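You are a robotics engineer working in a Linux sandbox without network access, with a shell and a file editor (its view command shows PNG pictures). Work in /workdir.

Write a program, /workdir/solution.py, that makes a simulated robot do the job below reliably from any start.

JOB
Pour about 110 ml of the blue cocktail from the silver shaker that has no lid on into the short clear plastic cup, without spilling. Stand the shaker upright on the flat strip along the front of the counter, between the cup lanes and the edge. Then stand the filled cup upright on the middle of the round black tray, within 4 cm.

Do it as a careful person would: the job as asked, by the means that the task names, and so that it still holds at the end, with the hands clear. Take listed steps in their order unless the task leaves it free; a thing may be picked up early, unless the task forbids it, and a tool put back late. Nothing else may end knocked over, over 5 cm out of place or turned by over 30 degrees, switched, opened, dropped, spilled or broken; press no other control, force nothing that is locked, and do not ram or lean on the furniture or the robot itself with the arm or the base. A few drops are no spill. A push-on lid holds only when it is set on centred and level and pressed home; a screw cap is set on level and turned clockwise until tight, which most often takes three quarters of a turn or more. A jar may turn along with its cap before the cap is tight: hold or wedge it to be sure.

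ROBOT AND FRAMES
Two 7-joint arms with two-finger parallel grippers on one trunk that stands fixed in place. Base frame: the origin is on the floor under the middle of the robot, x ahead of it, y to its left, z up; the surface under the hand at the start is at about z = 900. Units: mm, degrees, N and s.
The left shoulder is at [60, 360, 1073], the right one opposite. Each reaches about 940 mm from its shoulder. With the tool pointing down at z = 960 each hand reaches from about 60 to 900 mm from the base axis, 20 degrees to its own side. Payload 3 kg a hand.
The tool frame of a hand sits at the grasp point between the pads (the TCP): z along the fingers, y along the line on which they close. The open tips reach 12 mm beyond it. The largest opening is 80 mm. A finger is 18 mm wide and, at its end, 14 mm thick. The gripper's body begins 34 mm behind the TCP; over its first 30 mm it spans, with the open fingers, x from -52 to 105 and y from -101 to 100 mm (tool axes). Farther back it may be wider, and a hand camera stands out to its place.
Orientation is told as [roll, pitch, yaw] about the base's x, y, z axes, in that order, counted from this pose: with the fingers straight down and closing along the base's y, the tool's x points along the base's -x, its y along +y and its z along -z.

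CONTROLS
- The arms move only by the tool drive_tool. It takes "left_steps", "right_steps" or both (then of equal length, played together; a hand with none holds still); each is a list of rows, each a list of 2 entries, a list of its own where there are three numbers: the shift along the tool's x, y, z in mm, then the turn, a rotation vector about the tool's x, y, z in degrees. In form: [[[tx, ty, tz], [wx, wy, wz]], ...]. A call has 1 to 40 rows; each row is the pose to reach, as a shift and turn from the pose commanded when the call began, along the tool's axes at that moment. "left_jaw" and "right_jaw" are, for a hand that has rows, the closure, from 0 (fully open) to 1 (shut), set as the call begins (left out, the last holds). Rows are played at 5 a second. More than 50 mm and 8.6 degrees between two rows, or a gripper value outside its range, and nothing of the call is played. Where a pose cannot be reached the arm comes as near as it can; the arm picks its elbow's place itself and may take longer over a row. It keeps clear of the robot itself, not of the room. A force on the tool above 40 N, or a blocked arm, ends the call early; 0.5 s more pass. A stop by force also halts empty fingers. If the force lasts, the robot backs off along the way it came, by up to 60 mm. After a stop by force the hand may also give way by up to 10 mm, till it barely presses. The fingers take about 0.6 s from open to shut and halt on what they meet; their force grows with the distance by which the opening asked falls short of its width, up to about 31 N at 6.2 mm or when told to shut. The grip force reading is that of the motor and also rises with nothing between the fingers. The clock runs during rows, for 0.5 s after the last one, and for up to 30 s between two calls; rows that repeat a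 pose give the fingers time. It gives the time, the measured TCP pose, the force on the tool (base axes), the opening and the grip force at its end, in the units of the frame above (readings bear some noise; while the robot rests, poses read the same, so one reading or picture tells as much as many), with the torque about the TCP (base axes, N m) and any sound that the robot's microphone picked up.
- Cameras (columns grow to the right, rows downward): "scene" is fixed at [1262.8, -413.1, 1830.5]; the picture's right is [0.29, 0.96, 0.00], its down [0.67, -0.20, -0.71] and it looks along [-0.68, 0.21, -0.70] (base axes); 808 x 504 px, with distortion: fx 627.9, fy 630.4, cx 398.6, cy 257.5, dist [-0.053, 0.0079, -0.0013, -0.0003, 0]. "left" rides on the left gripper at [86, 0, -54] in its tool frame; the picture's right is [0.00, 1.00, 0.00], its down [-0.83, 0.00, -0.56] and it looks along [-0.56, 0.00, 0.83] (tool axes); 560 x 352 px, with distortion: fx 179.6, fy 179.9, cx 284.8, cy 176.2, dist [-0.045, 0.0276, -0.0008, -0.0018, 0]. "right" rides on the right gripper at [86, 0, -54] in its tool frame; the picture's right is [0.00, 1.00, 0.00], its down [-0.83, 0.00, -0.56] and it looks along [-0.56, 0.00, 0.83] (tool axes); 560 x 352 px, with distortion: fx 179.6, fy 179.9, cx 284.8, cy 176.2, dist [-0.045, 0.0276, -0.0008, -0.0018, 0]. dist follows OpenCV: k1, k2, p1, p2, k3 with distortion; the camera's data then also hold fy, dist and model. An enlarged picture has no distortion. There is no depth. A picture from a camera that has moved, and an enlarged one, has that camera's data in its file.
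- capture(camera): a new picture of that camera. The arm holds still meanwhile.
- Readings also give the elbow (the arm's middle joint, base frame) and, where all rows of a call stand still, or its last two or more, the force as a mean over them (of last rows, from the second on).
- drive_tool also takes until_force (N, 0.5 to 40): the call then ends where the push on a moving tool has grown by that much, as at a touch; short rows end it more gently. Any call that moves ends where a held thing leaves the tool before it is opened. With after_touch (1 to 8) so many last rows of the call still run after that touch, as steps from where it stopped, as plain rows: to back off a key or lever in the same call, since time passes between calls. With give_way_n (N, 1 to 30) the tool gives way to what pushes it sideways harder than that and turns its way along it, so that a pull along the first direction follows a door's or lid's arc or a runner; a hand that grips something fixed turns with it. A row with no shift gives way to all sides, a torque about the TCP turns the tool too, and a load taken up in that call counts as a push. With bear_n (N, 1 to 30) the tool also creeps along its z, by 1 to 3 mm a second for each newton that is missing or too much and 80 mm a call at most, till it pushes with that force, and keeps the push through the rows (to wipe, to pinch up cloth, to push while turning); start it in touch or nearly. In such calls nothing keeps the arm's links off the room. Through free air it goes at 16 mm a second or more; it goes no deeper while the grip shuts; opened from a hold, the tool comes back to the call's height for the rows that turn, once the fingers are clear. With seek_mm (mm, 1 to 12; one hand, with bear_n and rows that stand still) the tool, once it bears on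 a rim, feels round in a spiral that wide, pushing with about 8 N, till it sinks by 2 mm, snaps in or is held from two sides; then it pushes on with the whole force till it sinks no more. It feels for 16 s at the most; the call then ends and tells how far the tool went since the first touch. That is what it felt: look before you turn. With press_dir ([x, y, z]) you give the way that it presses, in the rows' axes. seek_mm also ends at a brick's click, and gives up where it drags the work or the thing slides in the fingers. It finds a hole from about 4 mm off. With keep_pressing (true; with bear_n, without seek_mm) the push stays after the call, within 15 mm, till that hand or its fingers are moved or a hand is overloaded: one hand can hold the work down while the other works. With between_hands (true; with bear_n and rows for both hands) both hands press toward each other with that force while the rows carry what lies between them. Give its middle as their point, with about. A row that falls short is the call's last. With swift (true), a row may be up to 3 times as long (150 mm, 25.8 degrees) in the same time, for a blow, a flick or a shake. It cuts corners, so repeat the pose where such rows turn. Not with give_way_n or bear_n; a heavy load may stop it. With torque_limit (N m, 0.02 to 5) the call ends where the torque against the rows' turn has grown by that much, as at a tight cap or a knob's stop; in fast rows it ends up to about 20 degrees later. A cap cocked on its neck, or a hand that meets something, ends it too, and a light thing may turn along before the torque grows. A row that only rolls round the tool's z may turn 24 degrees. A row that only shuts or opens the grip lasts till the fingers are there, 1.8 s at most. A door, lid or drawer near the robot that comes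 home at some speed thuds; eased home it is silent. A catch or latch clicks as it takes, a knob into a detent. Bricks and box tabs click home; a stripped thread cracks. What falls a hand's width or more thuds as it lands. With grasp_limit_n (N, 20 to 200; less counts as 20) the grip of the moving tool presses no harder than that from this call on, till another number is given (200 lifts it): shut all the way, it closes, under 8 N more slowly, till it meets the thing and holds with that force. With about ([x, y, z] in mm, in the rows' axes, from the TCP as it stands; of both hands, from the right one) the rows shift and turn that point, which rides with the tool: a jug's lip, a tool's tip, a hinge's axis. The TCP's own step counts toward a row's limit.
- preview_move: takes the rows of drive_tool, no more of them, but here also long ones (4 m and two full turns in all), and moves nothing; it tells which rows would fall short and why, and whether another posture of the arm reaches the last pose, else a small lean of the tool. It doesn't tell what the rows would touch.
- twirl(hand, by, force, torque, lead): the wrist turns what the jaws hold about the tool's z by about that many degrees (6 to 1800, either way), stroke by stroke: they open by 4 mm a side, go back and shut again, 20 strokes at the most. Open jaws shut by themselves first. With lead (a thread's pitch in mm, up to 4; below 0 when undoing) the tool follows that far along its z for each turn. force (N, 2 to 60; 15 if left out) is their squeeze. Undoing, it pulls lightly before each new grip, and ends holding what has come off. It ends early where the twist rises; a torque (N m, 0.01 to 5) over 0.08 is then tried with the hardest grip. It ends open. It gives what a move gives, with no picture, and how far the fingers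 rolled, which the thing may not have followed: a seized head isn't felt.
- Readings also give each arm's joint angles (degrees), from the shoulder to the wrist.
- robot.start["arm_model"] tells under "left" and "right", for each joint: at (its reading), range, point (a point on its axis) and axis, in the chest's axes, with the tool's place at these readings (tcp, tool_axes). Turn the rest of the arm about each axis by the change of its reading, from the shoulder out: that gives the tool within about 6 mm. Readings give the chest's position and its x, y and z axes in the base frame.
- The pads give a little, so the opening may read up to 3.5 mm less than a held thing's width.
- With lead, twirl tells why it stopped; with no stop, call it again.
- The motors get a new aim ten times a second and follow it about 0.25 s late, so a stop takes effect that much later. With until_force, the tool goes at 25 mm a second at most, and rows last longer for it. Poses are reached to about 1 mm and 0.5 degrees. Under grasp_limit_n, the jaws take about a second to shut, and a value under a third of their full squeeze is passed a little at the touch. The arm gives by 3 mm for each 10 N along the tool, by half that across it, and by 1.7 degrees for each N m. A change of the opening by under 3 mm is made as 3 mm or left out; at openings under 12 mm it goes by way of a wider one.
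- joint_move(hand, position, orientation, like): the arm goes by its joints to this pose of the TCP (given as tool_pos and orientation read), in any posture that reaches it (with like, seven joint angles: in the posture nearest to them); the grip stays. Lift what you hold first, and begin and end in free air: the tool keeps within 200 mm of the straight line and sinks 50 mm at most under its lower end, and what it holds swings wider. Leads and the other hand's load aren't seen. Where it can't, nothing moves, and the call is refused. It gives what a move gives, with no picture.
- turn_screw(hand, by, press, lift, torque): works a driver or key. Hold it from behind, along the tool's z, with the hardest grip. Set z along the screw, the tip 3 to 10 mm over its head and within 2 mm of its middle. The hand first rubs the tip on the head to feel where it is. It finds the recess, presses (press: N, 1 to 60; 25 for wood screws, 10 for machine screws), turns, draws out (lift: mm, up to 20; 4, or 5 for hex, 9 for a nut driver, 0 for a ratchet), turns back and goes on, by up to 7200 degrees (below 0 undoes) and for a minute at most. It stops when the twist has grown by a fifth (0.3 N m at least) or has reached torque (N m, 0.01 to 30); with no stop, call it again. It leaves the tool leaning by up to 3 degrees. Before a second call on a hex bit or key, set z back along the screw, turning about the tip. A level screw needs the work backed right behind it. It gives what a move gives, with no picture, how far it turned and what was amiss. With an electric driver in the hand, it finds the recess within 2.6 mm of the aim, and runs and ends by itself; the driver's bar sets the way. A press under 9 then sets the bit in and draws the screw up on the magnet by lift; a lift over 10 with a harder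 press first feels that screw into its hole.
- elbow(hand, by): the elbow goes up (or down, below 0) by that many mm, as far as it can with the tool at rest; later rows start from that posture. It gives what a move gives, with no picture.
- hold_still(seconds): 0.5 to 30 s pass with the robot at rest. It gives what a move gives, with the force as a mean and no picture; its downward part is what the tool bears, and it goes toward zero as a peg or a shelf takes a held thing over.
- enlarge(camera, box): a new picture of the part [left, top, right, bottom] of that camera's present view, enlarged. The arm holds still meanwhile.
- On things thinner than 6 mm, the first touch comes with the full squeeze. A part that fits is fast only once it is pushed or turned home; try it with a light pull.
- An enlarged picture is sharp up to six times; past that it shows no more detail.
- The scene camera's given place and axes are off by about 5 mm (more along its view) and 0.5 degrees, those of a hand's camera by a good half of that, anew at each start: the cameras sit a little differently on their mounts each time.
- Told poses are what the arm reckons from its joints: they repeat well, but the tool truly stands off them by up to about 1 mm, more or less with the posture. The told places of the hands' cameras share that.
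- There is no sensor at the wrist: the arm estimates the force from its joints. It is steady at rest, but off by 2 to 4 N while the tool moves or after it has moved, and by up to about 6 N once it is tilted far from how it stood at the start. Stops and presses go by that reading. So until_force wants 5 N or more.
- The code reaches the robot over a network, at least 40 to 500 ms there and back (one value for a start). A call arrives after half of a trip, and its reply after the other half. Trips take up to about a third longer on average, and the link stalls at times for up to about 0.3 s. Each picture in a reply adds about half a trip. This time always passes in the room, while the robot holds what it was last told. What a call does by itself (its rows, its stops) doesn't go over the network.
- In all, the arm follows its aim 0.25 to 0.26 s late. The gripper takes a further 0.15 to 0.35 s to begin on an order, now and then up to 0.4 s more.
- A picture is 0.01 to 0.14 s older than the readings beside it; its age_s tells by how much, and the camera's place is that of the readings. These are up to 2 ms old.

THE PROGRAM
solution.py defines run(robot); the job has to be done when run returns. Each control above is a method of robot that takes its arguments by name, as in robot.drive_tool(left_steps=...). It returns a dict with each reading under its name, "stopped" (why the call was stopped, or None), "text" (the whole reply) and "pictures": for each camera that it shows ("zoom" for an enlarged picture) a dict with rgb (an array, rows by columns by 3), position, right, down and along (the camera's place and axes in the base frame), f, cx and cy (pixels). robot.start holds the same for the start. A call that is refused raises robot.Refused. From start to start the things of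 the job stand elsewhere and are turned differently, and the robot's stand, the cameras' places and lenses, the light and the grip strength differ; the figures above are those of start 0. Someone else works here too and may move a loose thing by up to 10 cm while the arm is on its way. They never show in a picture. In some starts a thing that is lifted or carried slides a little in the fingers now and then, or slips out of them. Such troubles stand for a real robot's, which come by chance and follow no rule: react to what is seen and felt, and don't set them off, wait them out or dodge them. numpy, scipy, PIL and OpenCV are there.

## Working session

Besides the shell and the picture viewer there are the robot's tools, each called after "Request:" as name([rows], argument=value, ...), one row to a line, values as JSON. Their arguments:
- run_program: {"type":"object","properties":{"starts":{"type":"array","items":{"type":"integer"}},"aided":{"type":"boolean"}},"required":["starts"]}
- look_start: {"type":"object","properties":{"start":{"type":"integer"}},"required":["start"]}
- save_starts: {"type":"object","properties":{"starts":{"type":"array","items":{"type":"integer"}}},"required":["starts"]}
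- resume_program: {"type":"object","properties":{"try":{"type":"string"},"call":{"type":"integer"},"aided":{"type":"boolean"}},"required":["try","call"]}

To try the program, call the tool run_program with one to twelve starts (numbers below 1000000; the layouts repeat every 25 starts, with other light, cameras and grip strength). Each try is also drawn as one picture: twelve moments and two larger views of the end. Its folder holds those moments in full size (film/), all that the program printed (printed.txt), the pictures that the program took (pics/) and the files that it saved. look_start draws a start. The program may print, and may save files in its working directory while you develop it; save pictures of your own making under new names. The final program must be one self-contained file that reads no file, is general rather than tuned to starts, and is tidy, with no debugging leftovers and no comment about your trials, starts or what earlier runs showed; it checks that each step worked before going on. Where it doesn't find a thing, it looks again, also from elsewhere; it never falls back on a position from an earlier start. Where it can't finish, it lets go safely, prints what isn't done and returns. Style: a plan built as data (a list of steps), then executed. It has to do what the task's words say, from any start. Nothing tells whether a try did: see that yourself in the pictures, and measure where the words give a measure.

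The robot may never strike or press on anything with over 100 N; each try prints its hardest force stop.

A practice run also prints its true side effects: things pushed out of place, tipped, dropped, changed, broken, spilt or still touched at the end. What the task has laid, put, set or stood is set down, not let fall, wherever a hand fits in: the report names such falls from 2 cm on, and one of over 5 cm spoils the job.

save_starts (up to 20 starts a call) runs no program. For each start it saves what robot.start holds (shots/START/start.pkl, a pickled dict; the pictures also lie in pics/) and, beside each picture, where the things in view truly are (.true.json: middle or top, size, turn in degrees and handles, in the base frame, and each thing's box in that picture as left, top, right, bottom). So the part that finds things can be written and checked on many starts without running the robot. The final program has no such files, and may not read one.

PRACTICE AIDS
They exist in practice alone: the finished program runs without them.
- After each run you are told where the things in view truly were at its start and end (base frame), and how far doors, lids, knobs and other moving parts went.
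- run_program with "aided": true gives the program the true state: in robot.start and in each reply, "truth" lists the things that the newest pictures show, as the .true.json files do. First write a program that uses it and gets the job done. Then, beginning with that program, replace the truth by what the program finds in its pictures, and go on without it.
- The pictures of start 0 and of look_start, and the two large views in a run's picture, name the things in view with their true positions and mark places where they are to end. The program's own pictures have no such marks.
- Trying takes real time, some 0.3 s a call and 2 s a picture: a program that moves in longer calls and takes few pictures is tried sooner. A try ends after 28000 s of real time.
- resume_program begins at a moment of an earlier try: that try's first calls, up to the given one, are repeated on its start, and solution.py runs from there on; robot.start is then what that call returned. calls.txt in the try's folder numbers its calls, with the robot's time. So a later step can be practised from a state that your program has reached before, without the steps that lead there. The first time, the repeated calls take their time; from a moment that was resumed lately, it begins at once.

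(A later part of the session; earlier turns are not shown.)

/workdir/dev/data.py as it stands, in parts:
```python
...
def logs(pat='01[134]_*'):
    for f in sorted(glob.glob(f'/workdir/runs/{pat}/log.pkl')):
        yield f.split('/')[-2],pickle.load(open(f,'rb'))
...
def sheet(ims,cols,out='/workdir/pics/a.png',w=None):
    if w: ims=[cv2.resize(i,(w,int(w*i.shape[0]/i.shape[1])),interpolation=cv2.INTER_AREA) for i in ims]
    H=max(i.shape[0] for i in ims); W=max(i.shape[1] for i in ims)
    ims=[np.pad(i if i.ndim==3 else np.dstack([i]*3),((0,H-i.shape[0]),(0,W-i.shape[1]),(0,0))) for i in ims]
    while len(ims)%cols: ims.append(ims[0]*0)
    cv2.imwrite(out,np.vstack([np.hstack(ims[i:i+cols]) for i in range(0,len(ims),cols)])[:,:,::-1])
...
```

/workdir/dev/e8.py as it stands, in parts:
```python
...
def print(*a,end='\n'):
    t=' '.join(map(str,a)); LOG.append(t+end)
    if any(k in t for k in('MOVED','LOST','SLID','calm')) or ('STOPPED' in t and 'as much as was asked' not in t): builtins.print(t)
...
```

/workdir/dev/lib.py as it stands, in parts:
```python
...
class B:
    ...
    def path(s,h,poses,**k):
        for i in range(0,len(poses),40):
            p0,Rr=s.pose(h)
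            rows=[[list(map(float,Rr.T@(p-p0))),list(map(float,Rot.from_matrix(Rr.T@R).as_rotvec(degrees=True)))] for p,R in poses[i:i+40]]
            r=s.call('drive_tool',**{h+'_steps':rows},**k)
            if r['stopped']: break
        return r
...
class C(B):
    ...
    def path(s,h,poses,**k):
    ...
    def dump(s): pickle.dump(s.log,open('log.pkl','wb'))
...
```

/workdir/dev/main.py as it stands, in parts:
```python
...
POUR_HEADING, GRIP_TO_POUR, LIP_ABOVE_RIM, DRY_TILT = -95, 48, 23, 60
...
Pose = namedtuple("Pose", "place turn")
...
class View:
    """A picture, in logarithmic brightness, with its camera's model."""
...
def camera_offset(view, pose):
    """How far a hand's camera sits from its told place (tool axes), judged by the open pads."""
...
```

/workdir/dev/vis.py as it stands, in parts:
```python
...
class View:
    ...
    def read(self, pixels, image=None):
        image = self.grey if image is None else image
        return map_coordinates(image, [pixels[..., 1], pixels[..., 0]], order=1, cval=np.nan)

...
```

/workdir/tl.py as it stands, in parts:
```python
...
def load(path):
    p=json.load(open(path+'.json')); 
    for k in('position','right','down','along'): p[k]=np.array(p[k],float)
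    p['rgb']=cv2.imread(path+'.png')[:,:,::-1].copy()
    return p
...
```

```bash
cd /workdir && cut -c1-170 runs/018_start103/log.txt | grep -v -e view_of_cup -e 'enlarge' -e capture | head -130; cat dev/data.py
```

```text
  __init__/__init__/camera_offset [-4.  -1.   7.4] 0.90
  __init__/__init__/camera_offset [-2.5 -0.6  0.4] 0.84
1 t4 move/follow/play right [657.9, -143.8, 1098.0] w80.0 [5, 3, 15, 120, -6, 32, 10] 
  watch_cup/find_cup [ 832.5 -123.8  895.9] 0.75
3 t7 move/follow/play right [769.4, -186.3, 1099.7] w80.0 [-11, 19, 25, 103, 29, 29, -56] 
  watch_cup/find_cup/measure_cup [ 833.9 -123.9  895.1] 0.97
5 t8 move/follow/play right [770.9, -187.7, 1012.9] w80.0 [-12, 26, 27, 106, 32, 19, -63] 
  watch_cup [ 0.3 -0.5] 0.78
7 t12 move/follow/play left [386.0, 74.2, 1245.2] w80.0 [14, -26, 9, 124, 40, 85, 82] 
  choose_spot/surveys [ 399.  -44. 1065.] 0.98
  choose_spot/counter_edge [180.   0. 900.] 0.96
  choose_spot/tray_middle [ 411. -457.  920.] 0.35
9 t14 move/follow/play left [409.2, 12.1, 1148.4] w80.0 [20, -20, 8, 141, 78, 65, 66] 
  pick_shaker/find_shaker/measure_shaker [ 398.8  -43.  1065. ] 0.99
11 t16 move/follow/play left [414.5, 45.0, 1113.0] w80.0 [18, -11, -2, 147, 95, 85, 43] 
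12 t18 move/follow/play left [415.3, 45.1, 961.3] w80.0 [18, 12, -1, 145, 96, 88, 23] 
  pick_shaker [ 398.2  -43.5 1035.3] 0.40
14 t20 move/follow/play left [405.8, 2.1, 962.1] w80.0 [21, 13, 2, 144, 102, 84, 23] 
15 t23 move/follow/play left [399.5, -40.4, 961.6] w80.0 [24, 14, 5, 141, 107, 81, 23] 
16 t25 pick_shaker/grip/play left [399.6, -40.3, 961.7] w77.4 [24, 14, 5, 141, 107, 81, 23] 
17 t27 move/follow/play left [399.8, -39.8, 1008.0] w77.4 [24, 7, 6, 143, 107, 80, 28] 
  check_grip/see_grip [70.5 -0.1  6.6] 0.24
19 t30 move/follow/play left [307.6, 24.3, 1007.5] w77.4 [20, 0, 3, 153, 88, 91, 27] 
  let_go/stand_shaker/see_grip [70.7 -0.1  6.6] 0.23
21 t33 stand_shaker/lower/play left [307.6, 24.2, 961.6] w77.4 [20, 8, 4, 151, 88, 90, 20] stopped in row 14 (left hand): the force on the tool changed by as much as was 
22 t36 stand_shaker/grip/play left [307.8, 24.4, 961.8] w80.0 [20, 8, 4, 151, 88, 91, 20] 
23 t36 move/follow/play left [307.5, 26.7, 961.9] w80.0 [20, 8, 3, 151, 87, 90, 21] 
24 t41 stand_shaker/withdraw/play left [344.7, 102.6, 1130.3] w80.0 [12, -17, -4, 150, 77, 102, 45] 
25 t45 let_go/withdraw/play right [710.7, -247.5, 1129.6] w80.0 [-24, 5, 32, 115, 39, 34, -66] 
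26 t46 move/follow/play right [770.8, -187.1, 1098.7] w80.0 [-15, 20, 30, 103, 25, 28, -54] 
  watch_cup/find_cup/measure_cup [ 833.9 -122.9  894.5] 0.95
28 t48 move/follow/play right [770.2, -184.5, 1013.0] w80.0 [-16, 27, 32, 106, 28, 18, -60] 
  watch_cup [-0.4 -0.3] 0.86
30 t50 move/follow/play left [330.7, 71.1, 1148.6] w80.0 [13, -29, 6, 148, 67, 86, 60] 
  pick_shaker/find_shaker/measure_shaker [ 305.   22. 1065.] 0.99
32 t52 move/follow/play left [343.8, 102.7, 1112.7] w80.0 [12, -14, -4, 151, 76, 102, 42] 
33 t54 move/follow/play left [345.6, 102.4, 961.9] w80.0 [12, 10, -3, 148, 74, 97, 20] 
  pick_shaker [ 305.5   22.5 1035.3] 0.42
35 t56 move/follow/play left [324.9, 62.1, 961.4] w80.0 [16, 9, 1, 150, 81, 94, 21] 
36 t59 move/follow/play left [306.5, 24.7, 961.9] w80.0 [19, 8, 4, 151, 87, 90, 20] 
37 t61 pick_shaker/grip/play left [306.3, 24.5, 961.9] w77.4 [19, 8, 4, 151, 87, 90, 21] 
38 t64 move/follow/play left [306.8, 24.6, 1007.7] w77.4 [19, 0, 5, 153, 88, 91, 27] 
  check_grip/see_grip [70.5 -0.4  7.1] 0.24
40 t65 move/follow/play left [306.8, 24.6, 1008.0] w77.4 [19, 0, 5, 153, 88, 91, 27] 
  let_go/stand_shaker/see_grip [70.6  0.   7. ] 0.23
42 t69 stand_shaker/lower/play left [306.8, 24.7, 961.9] w77.4 [19, 8, 5, 151, 87, 90, 21] stopped in row 14 (left hand): the force on the tool changed by as much as was 
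43 t71 stand_shaker/grip/play left [307.0, 24.8, 962.1] w80.0 [19, 8, 5, 151, 87, 90, 21] 
44 t72 move/follow/play left [307.8, 27.0, 962.1] w80.0 [19, 8, 4, 151, 87, 91, 21] 
45 t76 stand_shaker/withdraw/play left [346.4, 103.4, 1130.0] w80.0 [10, -16, -3, 150, 77, 102, 45] 
46 t81 let_go/withdraw/play right [711.0, -245.7, 1129.3] w80.0 [-31, 6, 40, 115, 38, 33, -65] 
47 t82 move/follow/play right [770.8, -185.2, 1097.9] w80.0 [-20, 21, 36, 103, 22, 27, -51] 
  watch_cup/find_cup/measure_cup [ 833.6 -123.1  894.8] 0.93
49 t84 move/follow/play right [770.8, -186.2, 1012.5] w80.0 [-20, 28, 36, 107, 22, 17, -56] 
  watch_cup [ 0.  -0.4] 0.86
51 t85 move/follow/play left [330.4, 70.7, 1148.3] w80.0 [12, -29, 8, 148, 68, 86, 60] 
  pick_shaker/find_shaker/measure_shaker [ 304.8   22.2 1065. ] 0.99
53 t87 move/follow/play left [345.0, 103.1, 1112.2] w80.0 [11, -14, -3, 151, 76, 102, 42] 
54 t90 move/follow/play left [344.9, 102.2, 961.7] w80.0 [11, 10, -2, 148, 74, 97, 21] 
  pick_shaker [ 305.8   20.8 1035.3] 0.41
56 t91 move/follow/play left [324.0, 62.3, 962.2] w80.0 [15, 8, 2, 150, 81, 93, 21] 
57 t94 move/follow/play left [306.9, 25.0, 962.3] w80.0 [18, 8, 5, 151, 87, 90, 21] 
58 t97 pick_shaker/grip/play left [307.0, 25.1, 962.3] w77.4 [18, 8, 5, 151, 87, 90, 21] 
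59 t99 move/follow/play left [306.7, 25.5, 1008.0] w77.4 [18, 0, 6, 153, 87, 91, 27] 
  check_grip/see_grip [68.9  1.9  8.5] 0.29
62 t106 move/follow/play left [839.2, 7.7, 1011.9] w77.4 [20, 46, 1, 79, 139, 42, 32] 
  check_grip/see_grip [69.4  1.   6.9] 0.28
65 t107 move/follow/play left [839.4, 6.8, 1011.5] w77.4 [20, 46, 1, 78, 139, 42, 32] 
66 t112 tilt_through/follow/play left [838.7, -1.5, 1020.4] w77.4 [45, 50, -24, 74, 72, 10, 71] 
  check_grip/see_grip [75.1 -1.8 16.7] 0.24
68 t117 tilt_through/follow/play left [840.4, 6.6, 1011.9] w77.4 [18, 46, 4, 78, 138, 41, 31] 
69 t124 move/follow/play left [306.2, 23.3, 1010.5] w77.4 [14, -1, 10, 153, 88, 91, 28] 
  let_go/stand_shaker/see_grip [70.  -0.2  6.6] 0.22
71 t128 stand_shaker/lower/play left [307.1, 23.1, 962.4] w77.4 [14, 8, 10, 151, 88, 89, 21] stopped in row 15 (left hand): the force on the tool changed by as much as wa
72 t130 stand_shaker/grip/play left [307.3, 23.1, 962.3] w80.0 [14, 8, 10, 151, 88, 89, 21] 
73 t130 move/follow/play left [307.8, 26.4, 962.3] w80.0 [13, 8, 10, 151, 86, 90, 21] 
74 t135 stand_shaker/withdraw/play left [344.4, 103.1, 1130.0] w80.0 [6, -16, 2, 150, 77, 104, 44] 
75 t139 let_go/withdraw/play right [709.7, -246.5, 1130.4] w80.0 [-40, 6, 49, 115, 36, 32, -64] 
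76 t141 move/follow/play right [771.4, -185.5, 1098.8] w80.0 [-25, 23, 41, 103, 16, 27, -48] 
  watch_cup/find_cup/measure_cup [ 833.6 -123.2  894.9] 0.97
78 t142 move/follow/play right [770.2, -186.3, 1012.2] w80.0 [-24, 30, 41, 108, 16, 16, -52] 
  watch_cup [-0.3 -0.9] 0.83
80 t144 move/follow/play left [331.5, 70.7, 1148.8] w80.0 [7, -30, 11, 148, 69, 88, 59] 
  pick_shaker/find_shaker/measure_shaker [ 304.5   20.5 1065. ] 0.99
82 t146 move/follow/play left [344.6, 101.3, 1111.9] w80.0 [6, -14, 2, 151, 77, 103, 42] 
83 t148 move/follow/play left [343.7, 101.0, 962.6] w80.0 [7, 10, 3, 149, 74, 96, 21] 
  pick_shaker [ 305.5   22.  1035.8] 0.42
85 t150 move/follow/play left [324.7, 61.8, 961.3] w80.0 [10, 8, 6, 151, 81, 92, 21] 
86 t153 move/follow/play left [305.6, 23.0, 962.0] w80.0 [14, 8, 10, 151, 87, 90, 21] 
87 t155 pick_shaker/grip/play left [305.7, 22.5, 962.1] w77.7 [14, 8, 10, 151, 87, 90, 21] 
88 t158 move/follow/play left [305.3, 22.7, 1008.1] w77.7 [14, 0, 10, 153, 88, 91, 27] 
  check_grip/see_grip [70.3  0.1  6.9] 0.25
90 t159 move/follow/play left [307.9, 25.4, 1007.4] w77.7 [13, 0, 10, 153, 87, 91, 27] 
  let_go/stand_shaker/see_grip [70.1  0.1  7.1] 0.26
92 t163 stand_shaker/lower/play left [308.0, 25.3, 962.3] w77.7 [13, 8, 10, 151, 87, 90, 21] stopped in row 14 (left hand): the force on the tool changed by as much as wa
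93 t165 stand_shaker/grip/play left [308.1, 25.3, 962.3] w80.0 [13, 8, 10, 151, 87, 90, 21] 
94 t166 move/follow/play left [308.1, 26.5, 961.5] w80.0 [13, 8, 10, 151, 87, 90, 20] 
95 t170 stand_shaker/withdraw/play left [345.1, 103.0, 1130.2] w80.0 [6, -17, 2, 150, 78, 103, 45] 
96 t174 let_go/withdraw/play right [710.9, -246.3, 1129.5] w80.0 [-51, 9, 60, 116, 32, 31, -62] 
97 t176 move/follow/play right [770.5, -185.8, 1098.3] w80.0 [-30, 25, 47, 104, 10, 26, -44] 
  watch_cup/find_cup/measure_cup [ 833.9 -123.   894.8] 0.98
99 t178 move/follow/play right [770.4, -186.2, 1013.1] w80.0 [-28, 32, 45, 108, 9, 16, -47] 
  watch_cup [-0.1 -0.7] 0.80
101 t180 move/follow/play left [330.1, 71.2, 1149.2] w80.0 [7, -30, 11, 148, 69, 88, 59] 
  pick_shaker/find_shaker/measure_shaker [ 305.5   22.5 1065. ] 0.99
103 t182 move/follow/play left [345.4, 103.4, 1111.5] w80.0 [6, -14, 2, 151, 77, 103, 42] 
104 t184 move/follow/play left [344.9, 103.4, 961.9] w80.0 [6, 10, 3, 149, 74, 96, 21] 
  pick_shaker [ 306.    22.5 1035.3] 0.42
106 t186 move/follow/play left [325.5, 63.3, 962.6] w80.0 [10, 8, 6, 150, 80, 92, 21] 
107 t188 move/follow/play left [307.5, 24.7, 961.4] w80.0 [13, 8, 10, 151, 87, 90, 21] 
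108 t191 pick_shaker/grip/play left [307.6, 24.7, 961.5] w77.7 [13, 8, 10, 151, 87, 90, 21] 
109 t193 move/follow/play left [307.0, 25.0, 1007.7] w77.7 [13, 0, 10, 153, 88, 91, 28] 
  check_grip/see_grip [70.8 -0.4  7. ] 0.20
111 t195 move/follow/play left [307.4, 24.1, 1007.9] w77.7 [13, 0, 10, 153, 88, 91, 28] 
  let_go/stand_shaker/see_grip [70.8  0.4  6.6] 0.21
113 t198 stand_shaker/lower/play left [308.0, 24.3, 961.6] w77.7 [13, 8, 10, 151, 87, 89, 21] stopped in row 14 (left hand): the force on the tool changed by as much as w
114 t200 stand_shaker/grip/play left [308.0, 24.3, 961.6] w80.0 [13, 8, 10, 151, 87, 89, 21] 
115 t201 move/follow/play left [308.3, 27.3, 961.3] w80.0 [13, 8, 10, 151, 86, 90, 21] 
116 t206 stand_shaker/withdraw/play left [345.4, 103.0, 1131.3] w80.0 [5, -16, 2, 150, 77, 104, 45] 
117 t210 let_go/withdraw/play right [710.5, -246.7, 1129.2] w80.0 [-60, 12, 71, 116, 24, 30, -57] 
import sys; sys.path.insert(0,'/workdir/dev')
from lib import *
import glob,os
def logs(pat='01[134]_*'):
    for f in sorted(glob.glob(f'/workdir/runs/{pat}/log.pkl')):
        yield f.split('/')[-2],pickle.load(open(f,'rb'))
def pick(L,tag): return [e for e in L if e['tag'].split()[0]==tag]
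def sheet(ims,cols,out='/workdir/pics/a.png',w=None):
    if w: ims=[cv2.resize(i,(w,int(w*i.shape[0]/i.shape[1])),interpolation=cv2.INTER_AREA) for i in ims]
    H=max(i.shape[0] for i in ims); W=max(i.shape[1] for i in ims)
    ims=[np.pad(i if i.ndim==3 else np.dstack([i]*3),((0,H-i.shape[0]),(0,W-i.shape[1]),(0,0))) for i in ims]
    while len(ims)%cols: ims.append(ims[0]*0)
    cv2.imwrite(out,np.vstack([np.hstack(ims[i:i+cols]) for i in range(0,len(ims),cols)])[:,:,::-1])
def hand(e,h): return np.array(e['r'][h+'_tool_pos']),ori2R(e['r'][h+'_orientation'])
from vis import *
def mounts(L):
    return {h:mount_error(View(pick(L,t)[0]['pic']),*hand(pick(L,t)[0],h))[0] for t,h in(('survey','left'),('cup_far','right'))}
def cview(e,h,M,blur=.7):
    v=View(e['pic'],blur); v.position=v.position+hand(e,h)[1]@M[h]; return v
```

```bash
cd /workdir && python3 - <<'E'
import sys; sys.path.insert(0,'dev')
from data import *
ims=[]
for n,L in logs('018_start10[35]'):
    es=[e for e in L if 'see_grip' in e['tag']]
    print(n,[(e['n'],e['tag']) for e in es])
    ims+= [e['pic']['rgb'] for e in (es[:1]+es[4:7] if '103' in n else es[:2])]
sheet(ims,2)
E
grep -h see_grip runs/018_start10[0124-9]/log.txt runs/018_start11*/log.txt | grep -v capture | awk '{printf "%s; ", $0} NR%4==0{print ""}' | sed 's/check_grip\/see_grip//g;s/stand_shaker\/see_grip/S/g'; grep -h camera_offset runs/018*/log.txt | paste - - | sed 's/__init__\/__init__\/camera_offset//g'
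```

```text
018_start103 [(18, 'check_grip/see_grip/look'), (20, 'stand_shaker/see_grip/look'), (39, 'check_grip/see_grip/look'), (41, 'stand_shaker/see_grip/look'), (60, 'check_grip/see_grip/look'), (63, 'check_grip/see_grip/look'), (67, 'check_grip/see_grip/look'), (70, 'stand_shaker/see_grip/look'), (89, 'check_grip/see_grip/look'), (91, 'stand_shaker/see_grip/look'), (110, 'check_grip/see_grip/look'), (112, 'stand_shaker/see_grip/look')]
018_start105 [(18, 'check_grip/see_grip/look'), (20, 'stand_shaker/see_grip/look'), (39, 'check_grip/see_grip/look'), (42, 'check_grip/see_grip/look'), (46, 'check_grip/see_grip/look'), (81, 'stand_shaker/see_grip/look')]
   [74.  -0.5  4.8] 1.13;    [73.8 -0.6  4.6] 1.11;    [74.3 -0.6  4.6] 0.90;   S [68.9 -1.6 10. ] 0.99; 
   [75.3  0.   4.7] 1.01;    [73.6 -1.1  7.3] 0.92;    [71.7 -0.1  8.9] 0.86;   S [76.2 -0.9  9. ] 0.94; 
   [76.4  0.   3. ] 0.95;    [74.3  0.1  4.6] 0.98;    [72.1  1.8  5.8] 0.91;   S [75.2 -0.4  7.5] 0.98; 
   [72.8  0.   5. ] 1.01;    [73.3  0.1  4.6] 1.13;    [73.8  1.1  4.5] 1.20;   S [73.3 -0.1  5.1] 1.08; 
   [46.2  0.6  6.3] 0.71;   let_go/S [47.3  0.6  5.9] 0.70;    [73.8  0.8  4.9] 1.18;    [61.1  0.2  6.7] 0.59; 
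   [74.1  0.5 -0.3] 0.47;   S [49.  -0.1 12.4] 0.57;    [74.4 -0.5  4. ] 0.93;    [74.7 -0.5  4. ] 0.98; 
   [73.7  0.6  4.9] 0.87;   S [75.8 -1.2  3. ] 1.02;    [71.6 -0.6  5.8] 0.84;    [73.1  0.4  5.6] 1.03; 
   [71.3  2.1  6.6] 1.06;   S [73.3  0.5  4.9] 0.94;    [74.5  0.1  4. ] 1.09;    [75.   0.4  3.2] 1.06; 
   [73.2  0.8  4.9] 0.96;   S [73.  -0.5  7.9] 1.02;    [74.2 -0.4  5.1] 1.17;    [74.5 -0.6  5.1] 1.13; 
   [73.   0.8  6.3] 1.07;   S [73.6 -0.4  4.9] 1.16;    [73.2 -0.1  5.1] 0.85;    [73.   0.6  5.8] 1.02; 
   [73.3 -0.2  5.3] 0.89;   S [71.4  0.6 14.3] 1.03;    [76.  -0.8  3.3] 1.07;    [74.4  0.5  4.3] 1.06; 
   [74.3  0.6  6. ] 1.02;   S [76.4  3.2 19.3] 0.84;    [ 0.8 -3.  -0.9] 0.94	   [-1.6  5.2  1.6] 0.80
   [ 2.6  3.5 -6. ] 0.90	   [-1.8  1.2  6.4] 0.82
   [ 2.2 -0.9  0.6] 0.90	   [-0.6  0.4  2.5] 0.83
   [-4.  -1.   7.4] 0.90	   [-2.5 -0.6  0.4] 0.84
   [-1.1  0.1  1.8] 0.95	   [-0.5  2.4 -0.6] 0.81
   [ 0.6 -0.5 -1. ] 0.93	   [-0.8 -0.9 -0.5] 0.92
   [ 3.2 -1.4 -2.8] 0.92	   [-2.   0.4  2.9] 0.83
   [-1.2 -1.2  1.9] 0.95	   [ 0.1  1.4 -2.6] 0.76
   [1.1 0.2 0.8] 0.90	   [-2.2 -2.5  0.9] 0.79
   [-1.1  0.4 -0.1] 0.96	   [-2.9  1.1  2.6] 0.85
   [0.1 1.5 3.5] 0.93	   [-1.   0.  -3.9] 0.85
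   [ 1.4 -2.  -2.4] 0.95	   [ 7.6 -0.6 -3.4] 0.69
```

View /workdir/pics/a.png

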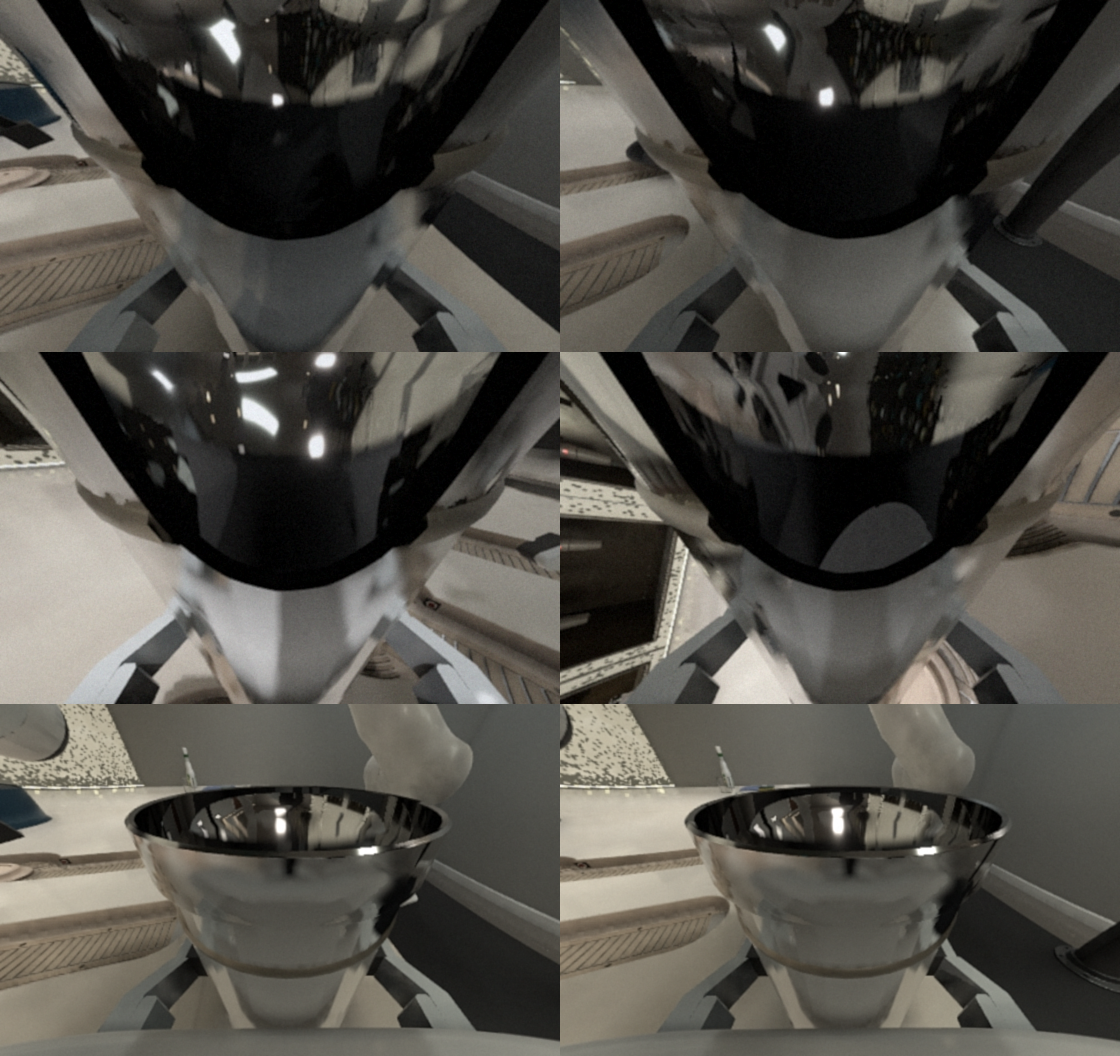

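```bash
cd /workdir && python3 - <<'E'
import sys; sys.path.insert(0,'dev')
from data import *
ims=[]
for n,L in logs('018_start105'):
    es=[e for e in L if 'see_grip' in e['tag']]
    ims+= [e['pic']['rgb'] for e in es[3:6]]
    es=[e for e in L if 'view_of_cup' in e['tag']]
    print([(e['n'],e['pic']['rgb'].shape) for e in es][:4])
    ims+= [e['pic']['rgb'] for e in (es[1],es[2],es[-4])]
sheet(ims,2,w=560)
for n,L in logs('014_start20'):
    print(sorted(set((e['tag'].split()[0],e['cam']) for e in L)))
E
```

```text
[(40, (350, 560, 3)), (43, (350, 560, 3)), (48, (350, 560, 3)), (50, (350, 560, 3))]Traceback (most recent call last):
  File "<stdin>", line 12, in <module>
  File "<stdin>", line 12, in <genexpr>
KeyError: 'cam'
```

View /workdir/pics/a.png

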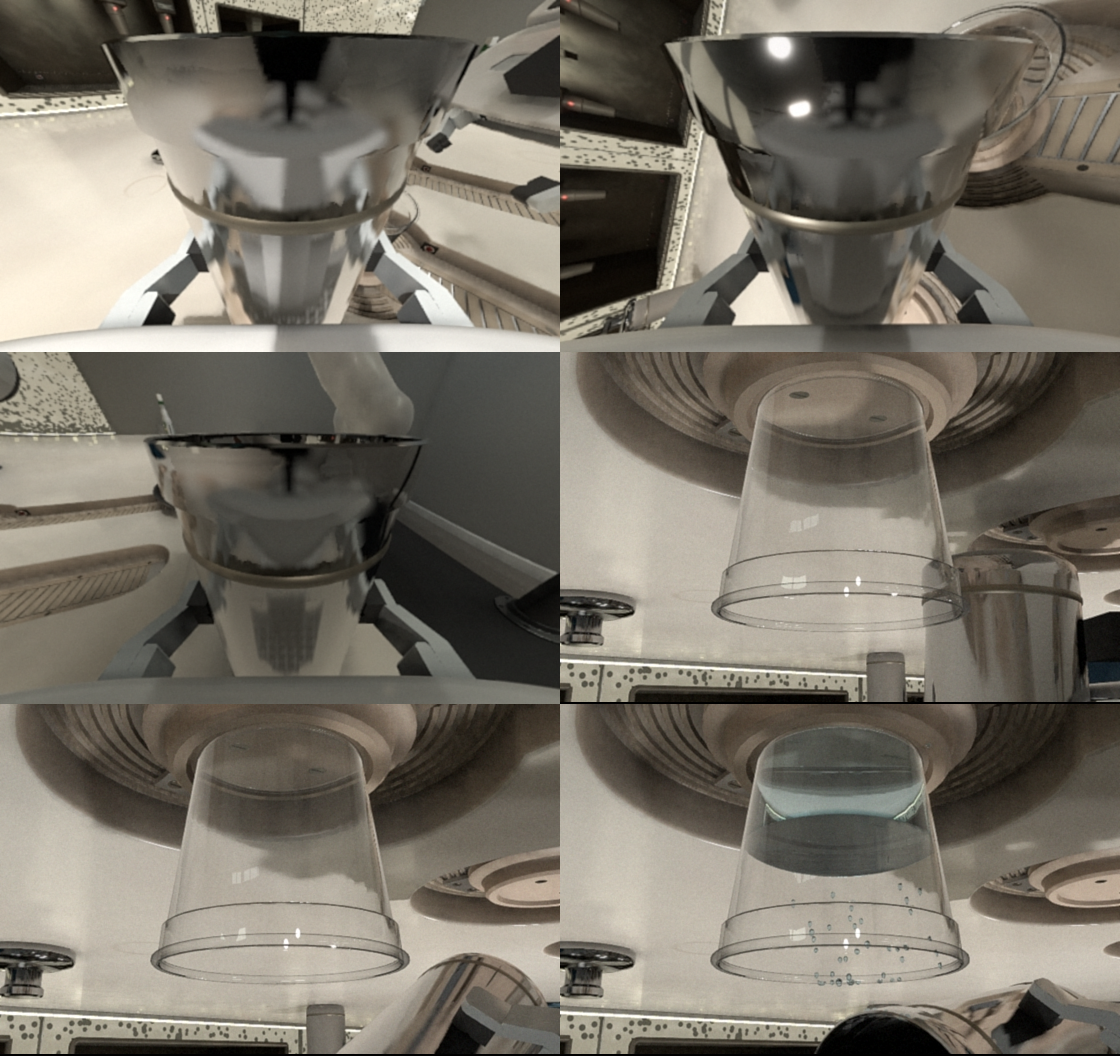

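```bash
cd /workdir && cat > dev/ringset.py <<'E'
import sys,glob,pickle; sys.path.insert(0,'/workdir/dev')
import numpy as np, main as m
from scipy.spatial.transform import Rotation
def pose(r,h): return m.Pose(np.array(r[h+'_tool_pos']),Rotation.from_euler('xyz',r[h+'_orientation'],degrees=True).as_matrix()@m.FINGERS_DOWN)
def iscam(e,h):
    p=pose(e['r'],h); return np.linalg.norm(np.array(e['pic']['position'])-p.place)<115
def build():
    out=[]
    for f in sorted(glob.glob('/workdir/runs/0*/log.pkl')):
        n=f.split('/')[-2]
        if int(n[:3])<11: continue
        L=pickle.load(open(f,'rb')); off=None
        for e in L:
            if not iscam(e,'left') or e['pic'].get('dist') is None: continue
            p=pose(e['r'],'left'); w=e['r']['left_width']
            if off is None and w>79.7: off=m.camera_offset(m.View(e['pic']),p)[0]
            t=e['T'].get('cocktail shaker')
            if off is None or t is None or w>79.8 or w<62: continue
            c=p.turn.T@(np.array(t['centre'])-p.place)
            if np.linalg.norm(c)>60: continue
            out.append(dict(run=n,tag=e['tag'],pic=e['pic'],pose=tuple(p),off=off,c=c,w=w,tilt=t['tilt'],ht=np.degrees(np.arccos(min(1,p.turn[2,0])))))
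    pickle.dump(out,open('/workdir/dev/ringset.pkl','wb')); return out
if __name__=='__main__':
    D=build(); print(len(D))
    for d in D:
        if d['c'][0]<14 or abs(d['tilt']-d['ht'])>4: print(d['run'],d['tag'][:22],np.round(d['c'],1),d['w'],d['tilt'],round(d['ht']),np.round(d['off'],0))
E
python3 dev/ringset.py
```

```text
Traceback (most recent call last):
  File "/workdir/dev/ringset.py", line 24, in <module>
    D=build(); print(len(D))
  File "/workdir/dev/ringset.py", line 14, in build
    if not iscam(e,'left') or e['pic'].get('dist') is None: continue
           ~~~~~^^^^^^^^^^
  File "/workdir/dev/ringset.py", line 6, in iscam
    p=pose(e['r'],h); return np.linalg.norm(np.array(e['pic']['position'])-p.place)<115
  File "/workdir/dev/ringset.py", line 4, in pose
    def pose(r,h): return m.Pose(np.array(r[h+'_tool_pos']),Rotation.from_euler('xyz',r[h+'_orientation'],degrees=True).as_matrix()@m.FINGERS_DOWN)
                                          ~^^^^^^^^^^^^^^^
KeyError: 'left_tool_pos'
```

```bash
cd /workdir && ls runs/018_start103/pics | head -5; cat runs/018_start103/pics/$(ls runs/018_start103/pics | grep left.json | head -1); python3 - <<'E'
import pickle,numpy as np,sys
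sys.path.insert(0,'dev')
L=pickle.load(open('runs/018_start103/log.pkl','rb')); print(L[0]['r'], L[0]['pic'].keys())
import ringset as R
for s in range(6):
    S=pickle.load(open(f'shots/{s}/start.pkl','rb')); p=R.pose(S,'left'); pic=S['pictures']['left']
    print(np.round(p.turn.T@(np.array(pic['position'])-p.place),1), np.round(p.turn.T@np.array(pic['along']),3), np.round(p.turn.T@np.array(pic['right']),3))
E
```

```text
000_left.json
000_left.png
000_right.json
000_right.png
000_scene.json
{"position": [553.7, 199.5, 1306.9], "right": [0.0002, 1.0, -0.0001], "down": [0.8273, -0.0001, 0.5618], "along": [0.5618, -0.0003, -0.8273], "f": 179.6, "cx": 284.8, "cy": 176.2, "fy": 179.9, "dist": [-0.045, 0.0276, -0.0008, -0.0018, 0], "model": "radial", "age_s": 0.024}{'stopped': None, '1.95 times; it has an f, cx and cy of its own': ''} dict_keys(['position', 'right', 'down', 'along', 'f', 'cx', 'cy', 'age_s', 'rgb'])
[ 86.4   0.1 -54.4] [-0.563 -0.     0.827] [0. 1. 0.]
[ 86.3   0.2 -54.4] [-0.561  0.002  0.828] [ 0.001  1.    -0.001]
[ 86.1  -0.4 -54.7] [-0.562 -0.001  0.827] [-0.001  1.     0.001]
[ 86.2  -0.2 -54.2] [-0.564  0.     0.825] [-0.     1.    -0.001]
[ 86.1   0.2 -54.4] [-0.562 -0.001  0.827] [-0.001  1.     0.   ]
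[ 86.2  -0.5 -54.4] [-0.564  0.001  0.826] [ 0.001  1.    -0.001]
```

```bash
cd /workdir && cat > dev/ringset.py <<'E'
import sys,glob,pickle,json,re; sys.path.insert(0,'/workdir/dev')
import numpy as np, cv2, main as m
from scipy.spatial.transform import Rotation
AX=np.array([[0,1,0],[-.827,0,-.562],[-.562,0,.827]])
def picpose(pic):
    T=np.array([pic[k] for k in('right','down','along')]).T@AX
    return m.Pose(np.array(pic['position'])-T@[86.2,0,-54.4],T)
def startpic(n,h):
    p=json.load(open(f'/workdir/runs/{n}/pics/000_{h}.json')); p['rgb']=cv2.imread(f'/workdir/runs/{n}/pics/000_{h}.png')[:,:,::-1].copy(); return p
def offset(n,h):
    p=startpic(n,h); return m.camera_offset(m.View(p),picpose(p))[0]
def build():
    out=[]
    for f in sorted(glob.glob('/workdir/runs/0*/log.pkl')):
        n=f.split('/')[-2]
        if int(n[:3])<11: continue
        L=pickle.load(open(f,'rb')); off=offset(n,'left')
        for e in L:
            if e['pic'].get('dist') is None: continue
            p=picpose(e['pic']); t=e['T'].get('cocktail shaker')
            if t is None: continue
            c=p.turn.T@(np.array(t['centre'])-p.place)
            if np.linalg.norm(c)>40: continue
            w=e['r'].get('left_width')
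            if w is None:
                for l in open(f'/workdir/runs/{n}/log.txt'):
                    g=re.match(r'(\d+) t\d+ \S+ left .* w([\d.]+)',l)
                    if g and int(g[1])<e['n']: w=float(g[2])
            out.append(dict(run=n,tag=e['tag'],pic=e['pic'],pose=tuple(p),off=off,c=c,w=w,tilt=t['tilt'],ht=np.degrees(np.arccos(min(1,p.turn[2,0])))))
    pickle.dump(out,open('/workdir/dev/ringset.pkl','wb')); return out
if __name__=='__main__':
    D=build(); print(len(D))
    for d in D:
        if d['c'][0]<14 or abs(d['tilt']-d['ht'])>4: print(d['run'],d['tag'][:22],np.round(d['c'],1),d['w'],d['tilt'],round(d['ht']),np.round(d['off'],0))
E
python3 dev/ringset.py
```

```text
227
011_start18 back [ 7.  -0.   8.7] 76.8 8 1 [ 2. -0. -2.]
011_start18 down [7.4 0.1 9. ] 76.8 7 1 [ 2. -0. -2.]
013_start10 back [11.7  0.9  6.9] 76.5 3 1 [ 0. -1. -1.]
013_start10 down [12.1  1.3  7.1] 76.5 3 1 [ 0. -1. -1.]
013_start11 carried [12.8  0.9  9. ] 76.2 1 1 [ 1.  3. -0.]
013_start11 back [2.  1.  8.4] 77.0 11 1 [ 1.  3. -0.]
013_start11 down [2.3 0.1 8.4] 77.0 10 1 [ 1.  3. -0.]
013_start6 back [10.  -0.3  4.8] 78.0 2 1 [ 2.  0. -3.]
013_start6 down [10.1  0.4  5.2] 78.0 2 1 [ 2.  0. -3.]
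014_start13 lifted [-1.6 -0.3  3.3] 78.9 1 1 [-2.  3.  0.]
014_start13 carried [-6.6 -0.7  4.4] 79.2 0 1 [-2.  3.  0.]
014_start13 tilted [-7.5 -0.7  5.4] 79.2 59 60 [-2.  3.  0.]
014_start13 poured [-6.5  0.1  6.4] 79.2 85 86 [-2.  3.  0.]
014_start13 back [-5.6 -0.1  4.4] 79.0 1 1 [-2.  3.  0.]
014_start13 down [-4.8 -0.7  4.4] 79.0 0 1 [-2.  3.  0.]
014_start21 carried [-17.7   0.1   5.3] 78.1 0 1 [-5. -4.  2.]
014_start21 tilted [-0.9  1.4  9.7] 77.4 52 61 [-5. -4.  2.]
014_start21 poured [ 0.3  1.  12.2] 77.2 84 95 [-5. -4.  2.]
014_start21 back [-0.7  0.8 11.6] 77.2 15 1 [-5. -4.  2.]
014_start21 down [-0.7  1.2 10.7] 77.2 15 1 [-5. -4.  2.]
015_start13 check_grip/see_grip/lo [13.1 -0.5  4. ] 77.9 2 1 [-2.  3.  0.]
015_start13 check_grip/see_grip/lo [12.7  0.3  4.7] 77.9 61 60 [-2.  3.  0.]
015_start13 stand_shaker/see_grip/ [13.4 -0.5  3.7] 77.9 1 1 [-2.  3.  0.]
018_start100 stand_shaker/see_grip/ [14.1  0.6  7. ] 76.2 5 1 [ 0. -3. -1.]
018_start105 check_grip/see_grip/lo [-6.6 -0.4  4.3] 77.7 1 1 [ 1. -0. -1.]
018_start105 stand_shaker/see_grip/ [-6.7 -0.5  4.8] 77.7 1 1 [ 1. -0. -1.]
018_start105 check_grip/see_grip/lo [ 4.8 -0.5  4.6] 77.1 3 1 [ 1. -0. -1.]
018_start105 check_grip/see_grip/lo [ 3.8 -0.7  5.5] 77.1 62 60 [ 1. -0. -1.]
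018_start105 stand_shaker/see_grip/ [-3.6 -0.2  7.6] 77.3 5 1 [ 1. -0. -1.]
018_start111 stand_shaker/see_grip/ [27.6  0.3 10.8] 75.5 6 1 [ 1. -2. -2.]
```

```bash
cd /workdir && cat > dev/pourtrace.py <<'E'
import sys,pickle,re,glob; import numpy as np
for n in sys.argv[1:]:
    L=pickle.load(open(f'/workdir/runs/{n}/log.pkl','rb')); txt=open(f'/workdir/runs/{n}/log.txt').read().split('\n')
    E={e['n']:e for e in L}; print(n); last=None
    for i,l in enumerate(txt):
        g=re.match(r'(\d+) t(\d+) (\S+) left (\[.*?\]) w([\d.]+)',l)
        if g: last=g
        if l.startswith('ML'):
            k=int(txt[i-2].split()[0]); t=E[k]['T']['cocktail shaker']
            print(' ',k,'t',last[2],l,'w',last[5],'true tilt',t['tilt'],'centre-tcp',np.round(np.array(t['centre'])-eval(last[4]),0))
E
python3 dev/pourtrace.py 018_start110 018_start111 018_start106
```

```text
018_start110
  27 t 41 ML 60.00 0.0 w 75.8 true tilt 59 centre-tcp [  3. -20.   6.]
  29 t 43 ML 62.91 0.0 w 75.8 true tilt 62 centre-tcp [  4. -20.   5.]
  31 t 46 ML 65.82 0.0 w 75.8 true tilt 65 centre-tcp [  4. -20.   4.]
  33 t 48 ML 68.74 0.0 w 75.8 true tilt 67 centre-tcp [  3. -21.   3.]
  35 t 50 ML 70.74 0.0 w 75.8 true tilt 69 centre-tcp [  3. -21.   2.]
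  37 t 52 ML 72.74 0.0 w 75.8 true tilt 71 centre-tcp [  4. -21.   2.]
  39 t 54 ML 74.74 0.0 w 75.8 true tilt 73 centre-tcp [  3. -21.   1.]
  41 t 56 ML 76.74 0.0 w 75.8 true tilt 76 centre-tcp [  3. -21.   0.]
  43 t 58 ML 78.74 0.0 w 75.8 true tilt 78 centre-tcp [  3. -21.  -1.]
  45 t 60 ML 80.74 18.9 w 75.8 true tilt 80 centre-tcp [  3. -21.  -1.]
  47 t 63 ML 82.74 48.8 w 75.8 true tilt 82 centre-tcp [  4. -21.  -2.]
  49 t 64 ML 83.88 70.5 w 75.8 true tilt 82 centre-tcp [  3. -21.  -2.]
  51 t 69 ML 80.58 93.5 w 75.8 true tilt 80 centre-tcp [  3. -21.  -1.]
  53 t 74 ML 80.78 95.6 w 75.8 true tilt 80 centre-tcp [  3. -21.  -2.]
  55 t 80 ML 81.13 101.3 w 75.5 true tilt 82 centre-tcp [  4. -28.  -3.]
  57 t 85 ML 81.33 118.5 w 75.5 true tilt 82 centre-tcp [  5. -27.  -2.]
018_start111
  27 t 42 ML 60.00 0.0 w 76.5 true tilt 61 centre-tcp [  3. -20.   6.]
  29 t 44 ML 62.91 0.0 w 76.5 true tilt 64 centre-tcp [  3. -21.   5.]
  31 t 46 ML 65.82 0.0 w 76.5 true tilt 66 centre-tcp [  3. -21.   4.]
  33 t 49 ML 68.74 0.0 w 76.5 true tilt 69 centre-tcp [  3. -21.   3.]
  35 t 51 ML 70.74 0.0 w 76.5 true tilt 71 centre-tcp [  3. -22.   2.]
  37 t 53 ML 72.74 0.0 w 76.5 true tilt 73 centre-tcp [  3. -22.   2.]
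  39 t 55 ML 74.74 0.0 w 76.5 true tilt 75 centre-tcp [  3. -21.   1.]
  41 t 57 ML 76.74 0.0 w 76.5 true tilt 77 centre-tcp [  3. -21.   0.]
  43 t 59 ML 78.74 12.7 w 76.5 true tilt 79 centre-tcp [  3. -21.  -1.]
  45 t 61 ML 80.74 46.3 w 76.5 true tilt 81 centre-tcp [  3. -21.  -2.]
  47 t 63 ML 81.89 65.3 w 76.5 true tilt 82 centre-tcp [  4. -22.  -2.]
  49 t 68 ML 78.77 88.7 w 76.5 true tilt 80 centre-tcp [  3. -22.  -1.]
  51 t 73 ML 78.97 92.9 w 76.5 true tilt 80 centre-tcp [  3. -21.  -0.]
  53 t 79 ML 79.36 93.5 w 76.5 true tilt 80 centre-tcp [  4. -21.  -1.]
  55 t 84 ML 79.78 101.3 w 76.5 true tilt 80 centre-tcp [  2. -21.  -1.]
  57 t 90 ML 79.98 102.0 w 76.5 true tilt 81 centre-tcp [  2. -22.  -1.]
  59 t 95 ML 80.18 104.8 w 76.5 true tilt 81 centre-tcp [  3. -21.  -1.]
  61 t 101 ML 80.38 106.2 w 76.5 true tilt 81 centre-tcp [  3. -22.  -1.]
  63 t 106 ML 80.58 119.3 w 75.8 true tilt 83 centre-tcp [  5. -28.  -3.]
018_start106
  27 t 41 ML 60.00 0.0 w 77.8 true tilt 60 centre-tcp [  2. -18.   7.]
  29 t 44 ML 62.91 0.0 w 77.8 true tilt 63 centre-tcp [  2. -18.   6.]
  31 t 46 ML 65.82 0.0 w 77.8 true tilt 66 centre-tcp [  1. -18.   5.]
  33 t 48 ML 68.74 0.0 w 77.8 true tilt 68 centre-tcp [  2. -19.   5.]
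  35 t 50 ML 70.74 0.0 w 77.8 true tilt 71 centre-tcp [  1. -19.   4.]
  37 t 52 ML 72.74 0.0 w 77.8 true tilt 72 centre-tcp [  1. -19.   2.]
  39 t 55 ML 74.74 0.0 w 77.8 true tilt 74 centre-tcp [  2. -19.   3.]
  41 t 57 ML 76.74 0.5 w 77.5 true tilt 76 centre-tcp [  2. -19.   1.]
  43 t 59 ML 78.74 42.6 w 77.5 true tilt 78 centre-tcp [  2. -19.   1.]
  45 t 61 ML 79.85 64.7 w 77.5 true tilt 80 centre-tcp [  2. -20.   0.]
  47 t 65 ML 76.70 94.9 w 77.5 true tilt 77 centre-tcp [  2. -19.   1.]
  49 t 71 ML 76.90 99.1 w 77.5 true tilt 77 centre-tcp [  2. -20.   1.]
  51 t 76 ML 77.12 105.5 w 77.5 true tilt 77 centre-tcp [  1. -19.   1.]
  53 t 82 ML 77.32 106.2 w 77.5 true tilt 77 centre-tcp [  1. -20.   2.]
  55 t 87 ML 77.52 113.4 w 77.5 true tilt 77 centre-tcp [  1. -20.   2.]
```

```bash
cd /workdir
python3 - <<'E'
import pickle,json
S=pickle.load(open('shots/0/start.pkl','rb'))
print(json.dumps(S['arm_model']['left'],default=str)[:1800])
E
ls dev; grep -n "preview" -r dev/*.py | head; grep -h "tilt_through\|^20 t" runs/018_start106/log.txt | sed -n '1,2p;12,13p' | cut -c1-150
```

```text
{"at": [12.1, 6.84, 5.53, 81.42, -0.68, 91.64, 17.5], "range": [[-164.0, 164.0], [-99.0, 99.0], [-164.0, 164.0], [6.0, 174.0], [-164.0, 164.0], [-33.0, 179.0], [-209.0, 119.0]], "point": [[60.0, 360.0, 0.0], [60.0, 360.0, 0.0], [96.8, 352.1, 313.8], [174.9, 327.3, 304.0], [538.6, 213.1, 398.3], [538.6, 213.1, 398.3], [622.8, 186.5, 291.5]], "axis": [[0.0, 0.0, -1.0], [0.2095, 0.9778, 0.0], [-0.1164, 0.025, -0.9929], [0.3021, 0.9532, -0.0115], [-0.9529, 0.3016, -0.031], [0.3017, 0.9534, 0.0004], [-0.0024, 0.0003, 1.0]], "slides": [false, false, false, false, false, false, false], "tcp": [623.0, 186.5, 191.5], "tool_axes": [[-1.0, 0.0012, -0.0024], [0.0012, 1.0, -0.0003], [0.0024, -0.0003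, -1.0]]}
data.py
e1.py
e2.py
e3.py
e4.py
e5.py
e6.py
e7.py
e8.py
e9.py
held.pkl
hook.py
k1.py
k2.py
kin.py
lib.py
main.py
mkheld.py
mount.npy
pourtrace.py
ringset.pkl
ringset.py
show.py
v.py
vis.py
20 t34 move/follow/play left [891.8, 4.0, 1004.5] w77.8 [25, 58, -7, 59, 136, 39, 44] 
24 t40 tilt_through/follow/play left [892.4, 1.4, 1013.8] w77.8 [44, 64, -37, 55, 74, 21, 81] 
46 t65 tilt_through/follow/play left [891.0, -0.8, 1013.6] w77.5 [50, 70, -52, 54, 62, 26, 92] 
48 t71 tilt_through/follow/play left [891.2, -0.5, 1013.9] w77.5 [50, 70, -52, 54, 62, 26, 92] 
```

```bash
cd /workdir && cat dev/kin.py; cat dev/k2.py | head -40
```

```text
import sys; sys.path.insert(0,'/workdir/dev')
from lib import *
from scipy.optimize import least_squares
class Arm:
    def __init__(s,model,chest=np.array([0,0,1073.])):
        s.at=np.array(model['at']); s.rng=np.array(model['range']); s.pt=np.array(model['point'])+chest
        s.ax=np.array(model['axis']); s.ax/=np.linalg.norm(s.ax,axis=1)[:,None]; s.tcp=np.array(model['tcp'])+chest
        s.R=Rot.from_matrix(np.array(model['tool_axes']).T).as_matrix()
    def fk(s,q):
        Rs=Rot.from_rotvec(s.ax*np.radians(q-s.at)[:,None]).as_matrix()
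        R=np.eye(3); t=np.zeros(3); P=[];A=[]
        for i in range(7):
            P.append(R@s.pt[i]+t); A.append(R@s.ax[i])
            t=t+R@(s.pt[i]-Rs[i]@s.pt[i]); R=R@Rs[i]
        return R@s.tcp+t,R@s.R,np.array(P),np.array(A)
    def ik(s,p,R,q0,it=60,centre=0.0):
        q=np.array(q0,float); lo,hi=s.rng.T+[[3],[-3]]
        for k in range(it):
            t,Rc,P,A=s.fk(q)
            e=np.r_[(p-t)/300,Rot.from_matrix(R@Rc.T).as_rotvec()]
            if np.linalg.norm(e)<1e-4 and (centre==0 or k>it//2): break
            J=np.vstack([np.cross(A,t-P).T/300,A.T])
            free=np.ones(7)
            for _ in range(3):
                Jf=J*free; Ji=Jf.T@np.linalg.inv(Jf@Jf.T+1e-3*np.eye(6))
                dq=Ji@e
                if centre and k<it//2:
                    u=(q-(lo+hi)/2)/(hi-lo)*2; dq+=(np.eye(7)-Ji@Jf)@(-centre*u**5*free)
                hit=((q<=lo)&(dq<0))|((q>=hi)&(dq>0))
                if not hit.any(): break
                free[hit]=0
            dq*=min(1,0.3/(np.abs(dq).max()+1e-9))
            q=np.clip(q+np.degrees(dq),lo,hi)
        t,Rc,P,A=s.fk(q)
        return q,np.linalg.norm(np.r_[(p-t),300*Rot.from_matrix(R@Rc.T).as_rotvec()])
    def margin(s,q): return min((q-s.rng[:,0]).min(),(s.rng[:,1]-q).min())
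def arms(i=16):
    st=pickle.load(open(f'/workdir/shots/{i}/start.pkl','rb'))
    return Arm(st['arm_model']['left']),Arm(st['arm_model']['right'])
from kin import *
L,Rr=arms()
def pour_pose(cup,phi,al,th,lipz=995,back=12):
    u=np.array([np.cos(np.radians(phi)),np.sin(np.radians(phi)),0])
    S=rv([0,0,phi])@rv([0,th,0]); R=S@aim(al,0,180)
    lip=np.array([cup[0],cup[1],lipz])-back*u
    ax=lip-S@np.array([42,0,103.])
    return ax-6*R[:,2],R
body=np.array([[x,y,z] for x in(-22,22) for y in(-102,102) for z in(-34,-100)]+[[-52,y,z] for y in(-18,18) for z in(-47,-90)]+[[105,y,-60] for y in(-15,15)])
for cup in [(833,-24),(883,-124)]:
  for phi in (-20,-45,-70,-90,-110):
    for al in (-45,0,30,45,60,90):
        q=np.array([27.5,-4,2,160,122,77,19.6]); 
        p0,R0_=L.fk(q)[:2]
        p1,R1=pour_pose(cup,phi,al,55,1030)
        w=Rot.from_matrix(R0_.T@R1).as_rotvec(degrees=True)
        for t in np.linspace(0,1,8)[1:]: q,e=L.ik(p0+(p1-p0)*t,R0_@rv(w*t),q,it=20,centre=.3)
        ms=[];es=[];lo=[];qs=[]
        for th in (60,70,80,90):
            p,R=pour_pose(cup,phi,al,th); q,e=L.ik(p,R,q,it=30,centre=.3); ms.append(L.margin(q)); es.append(e); lo.append((p+body@R.T)[:,2].min()); qs.append(q)
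        if max(es)<2: print(cup,phi,al,'margin %.0f low %.0f'%(min(ms),min(lo)),qs[0].round(),qs[-1].round())
```

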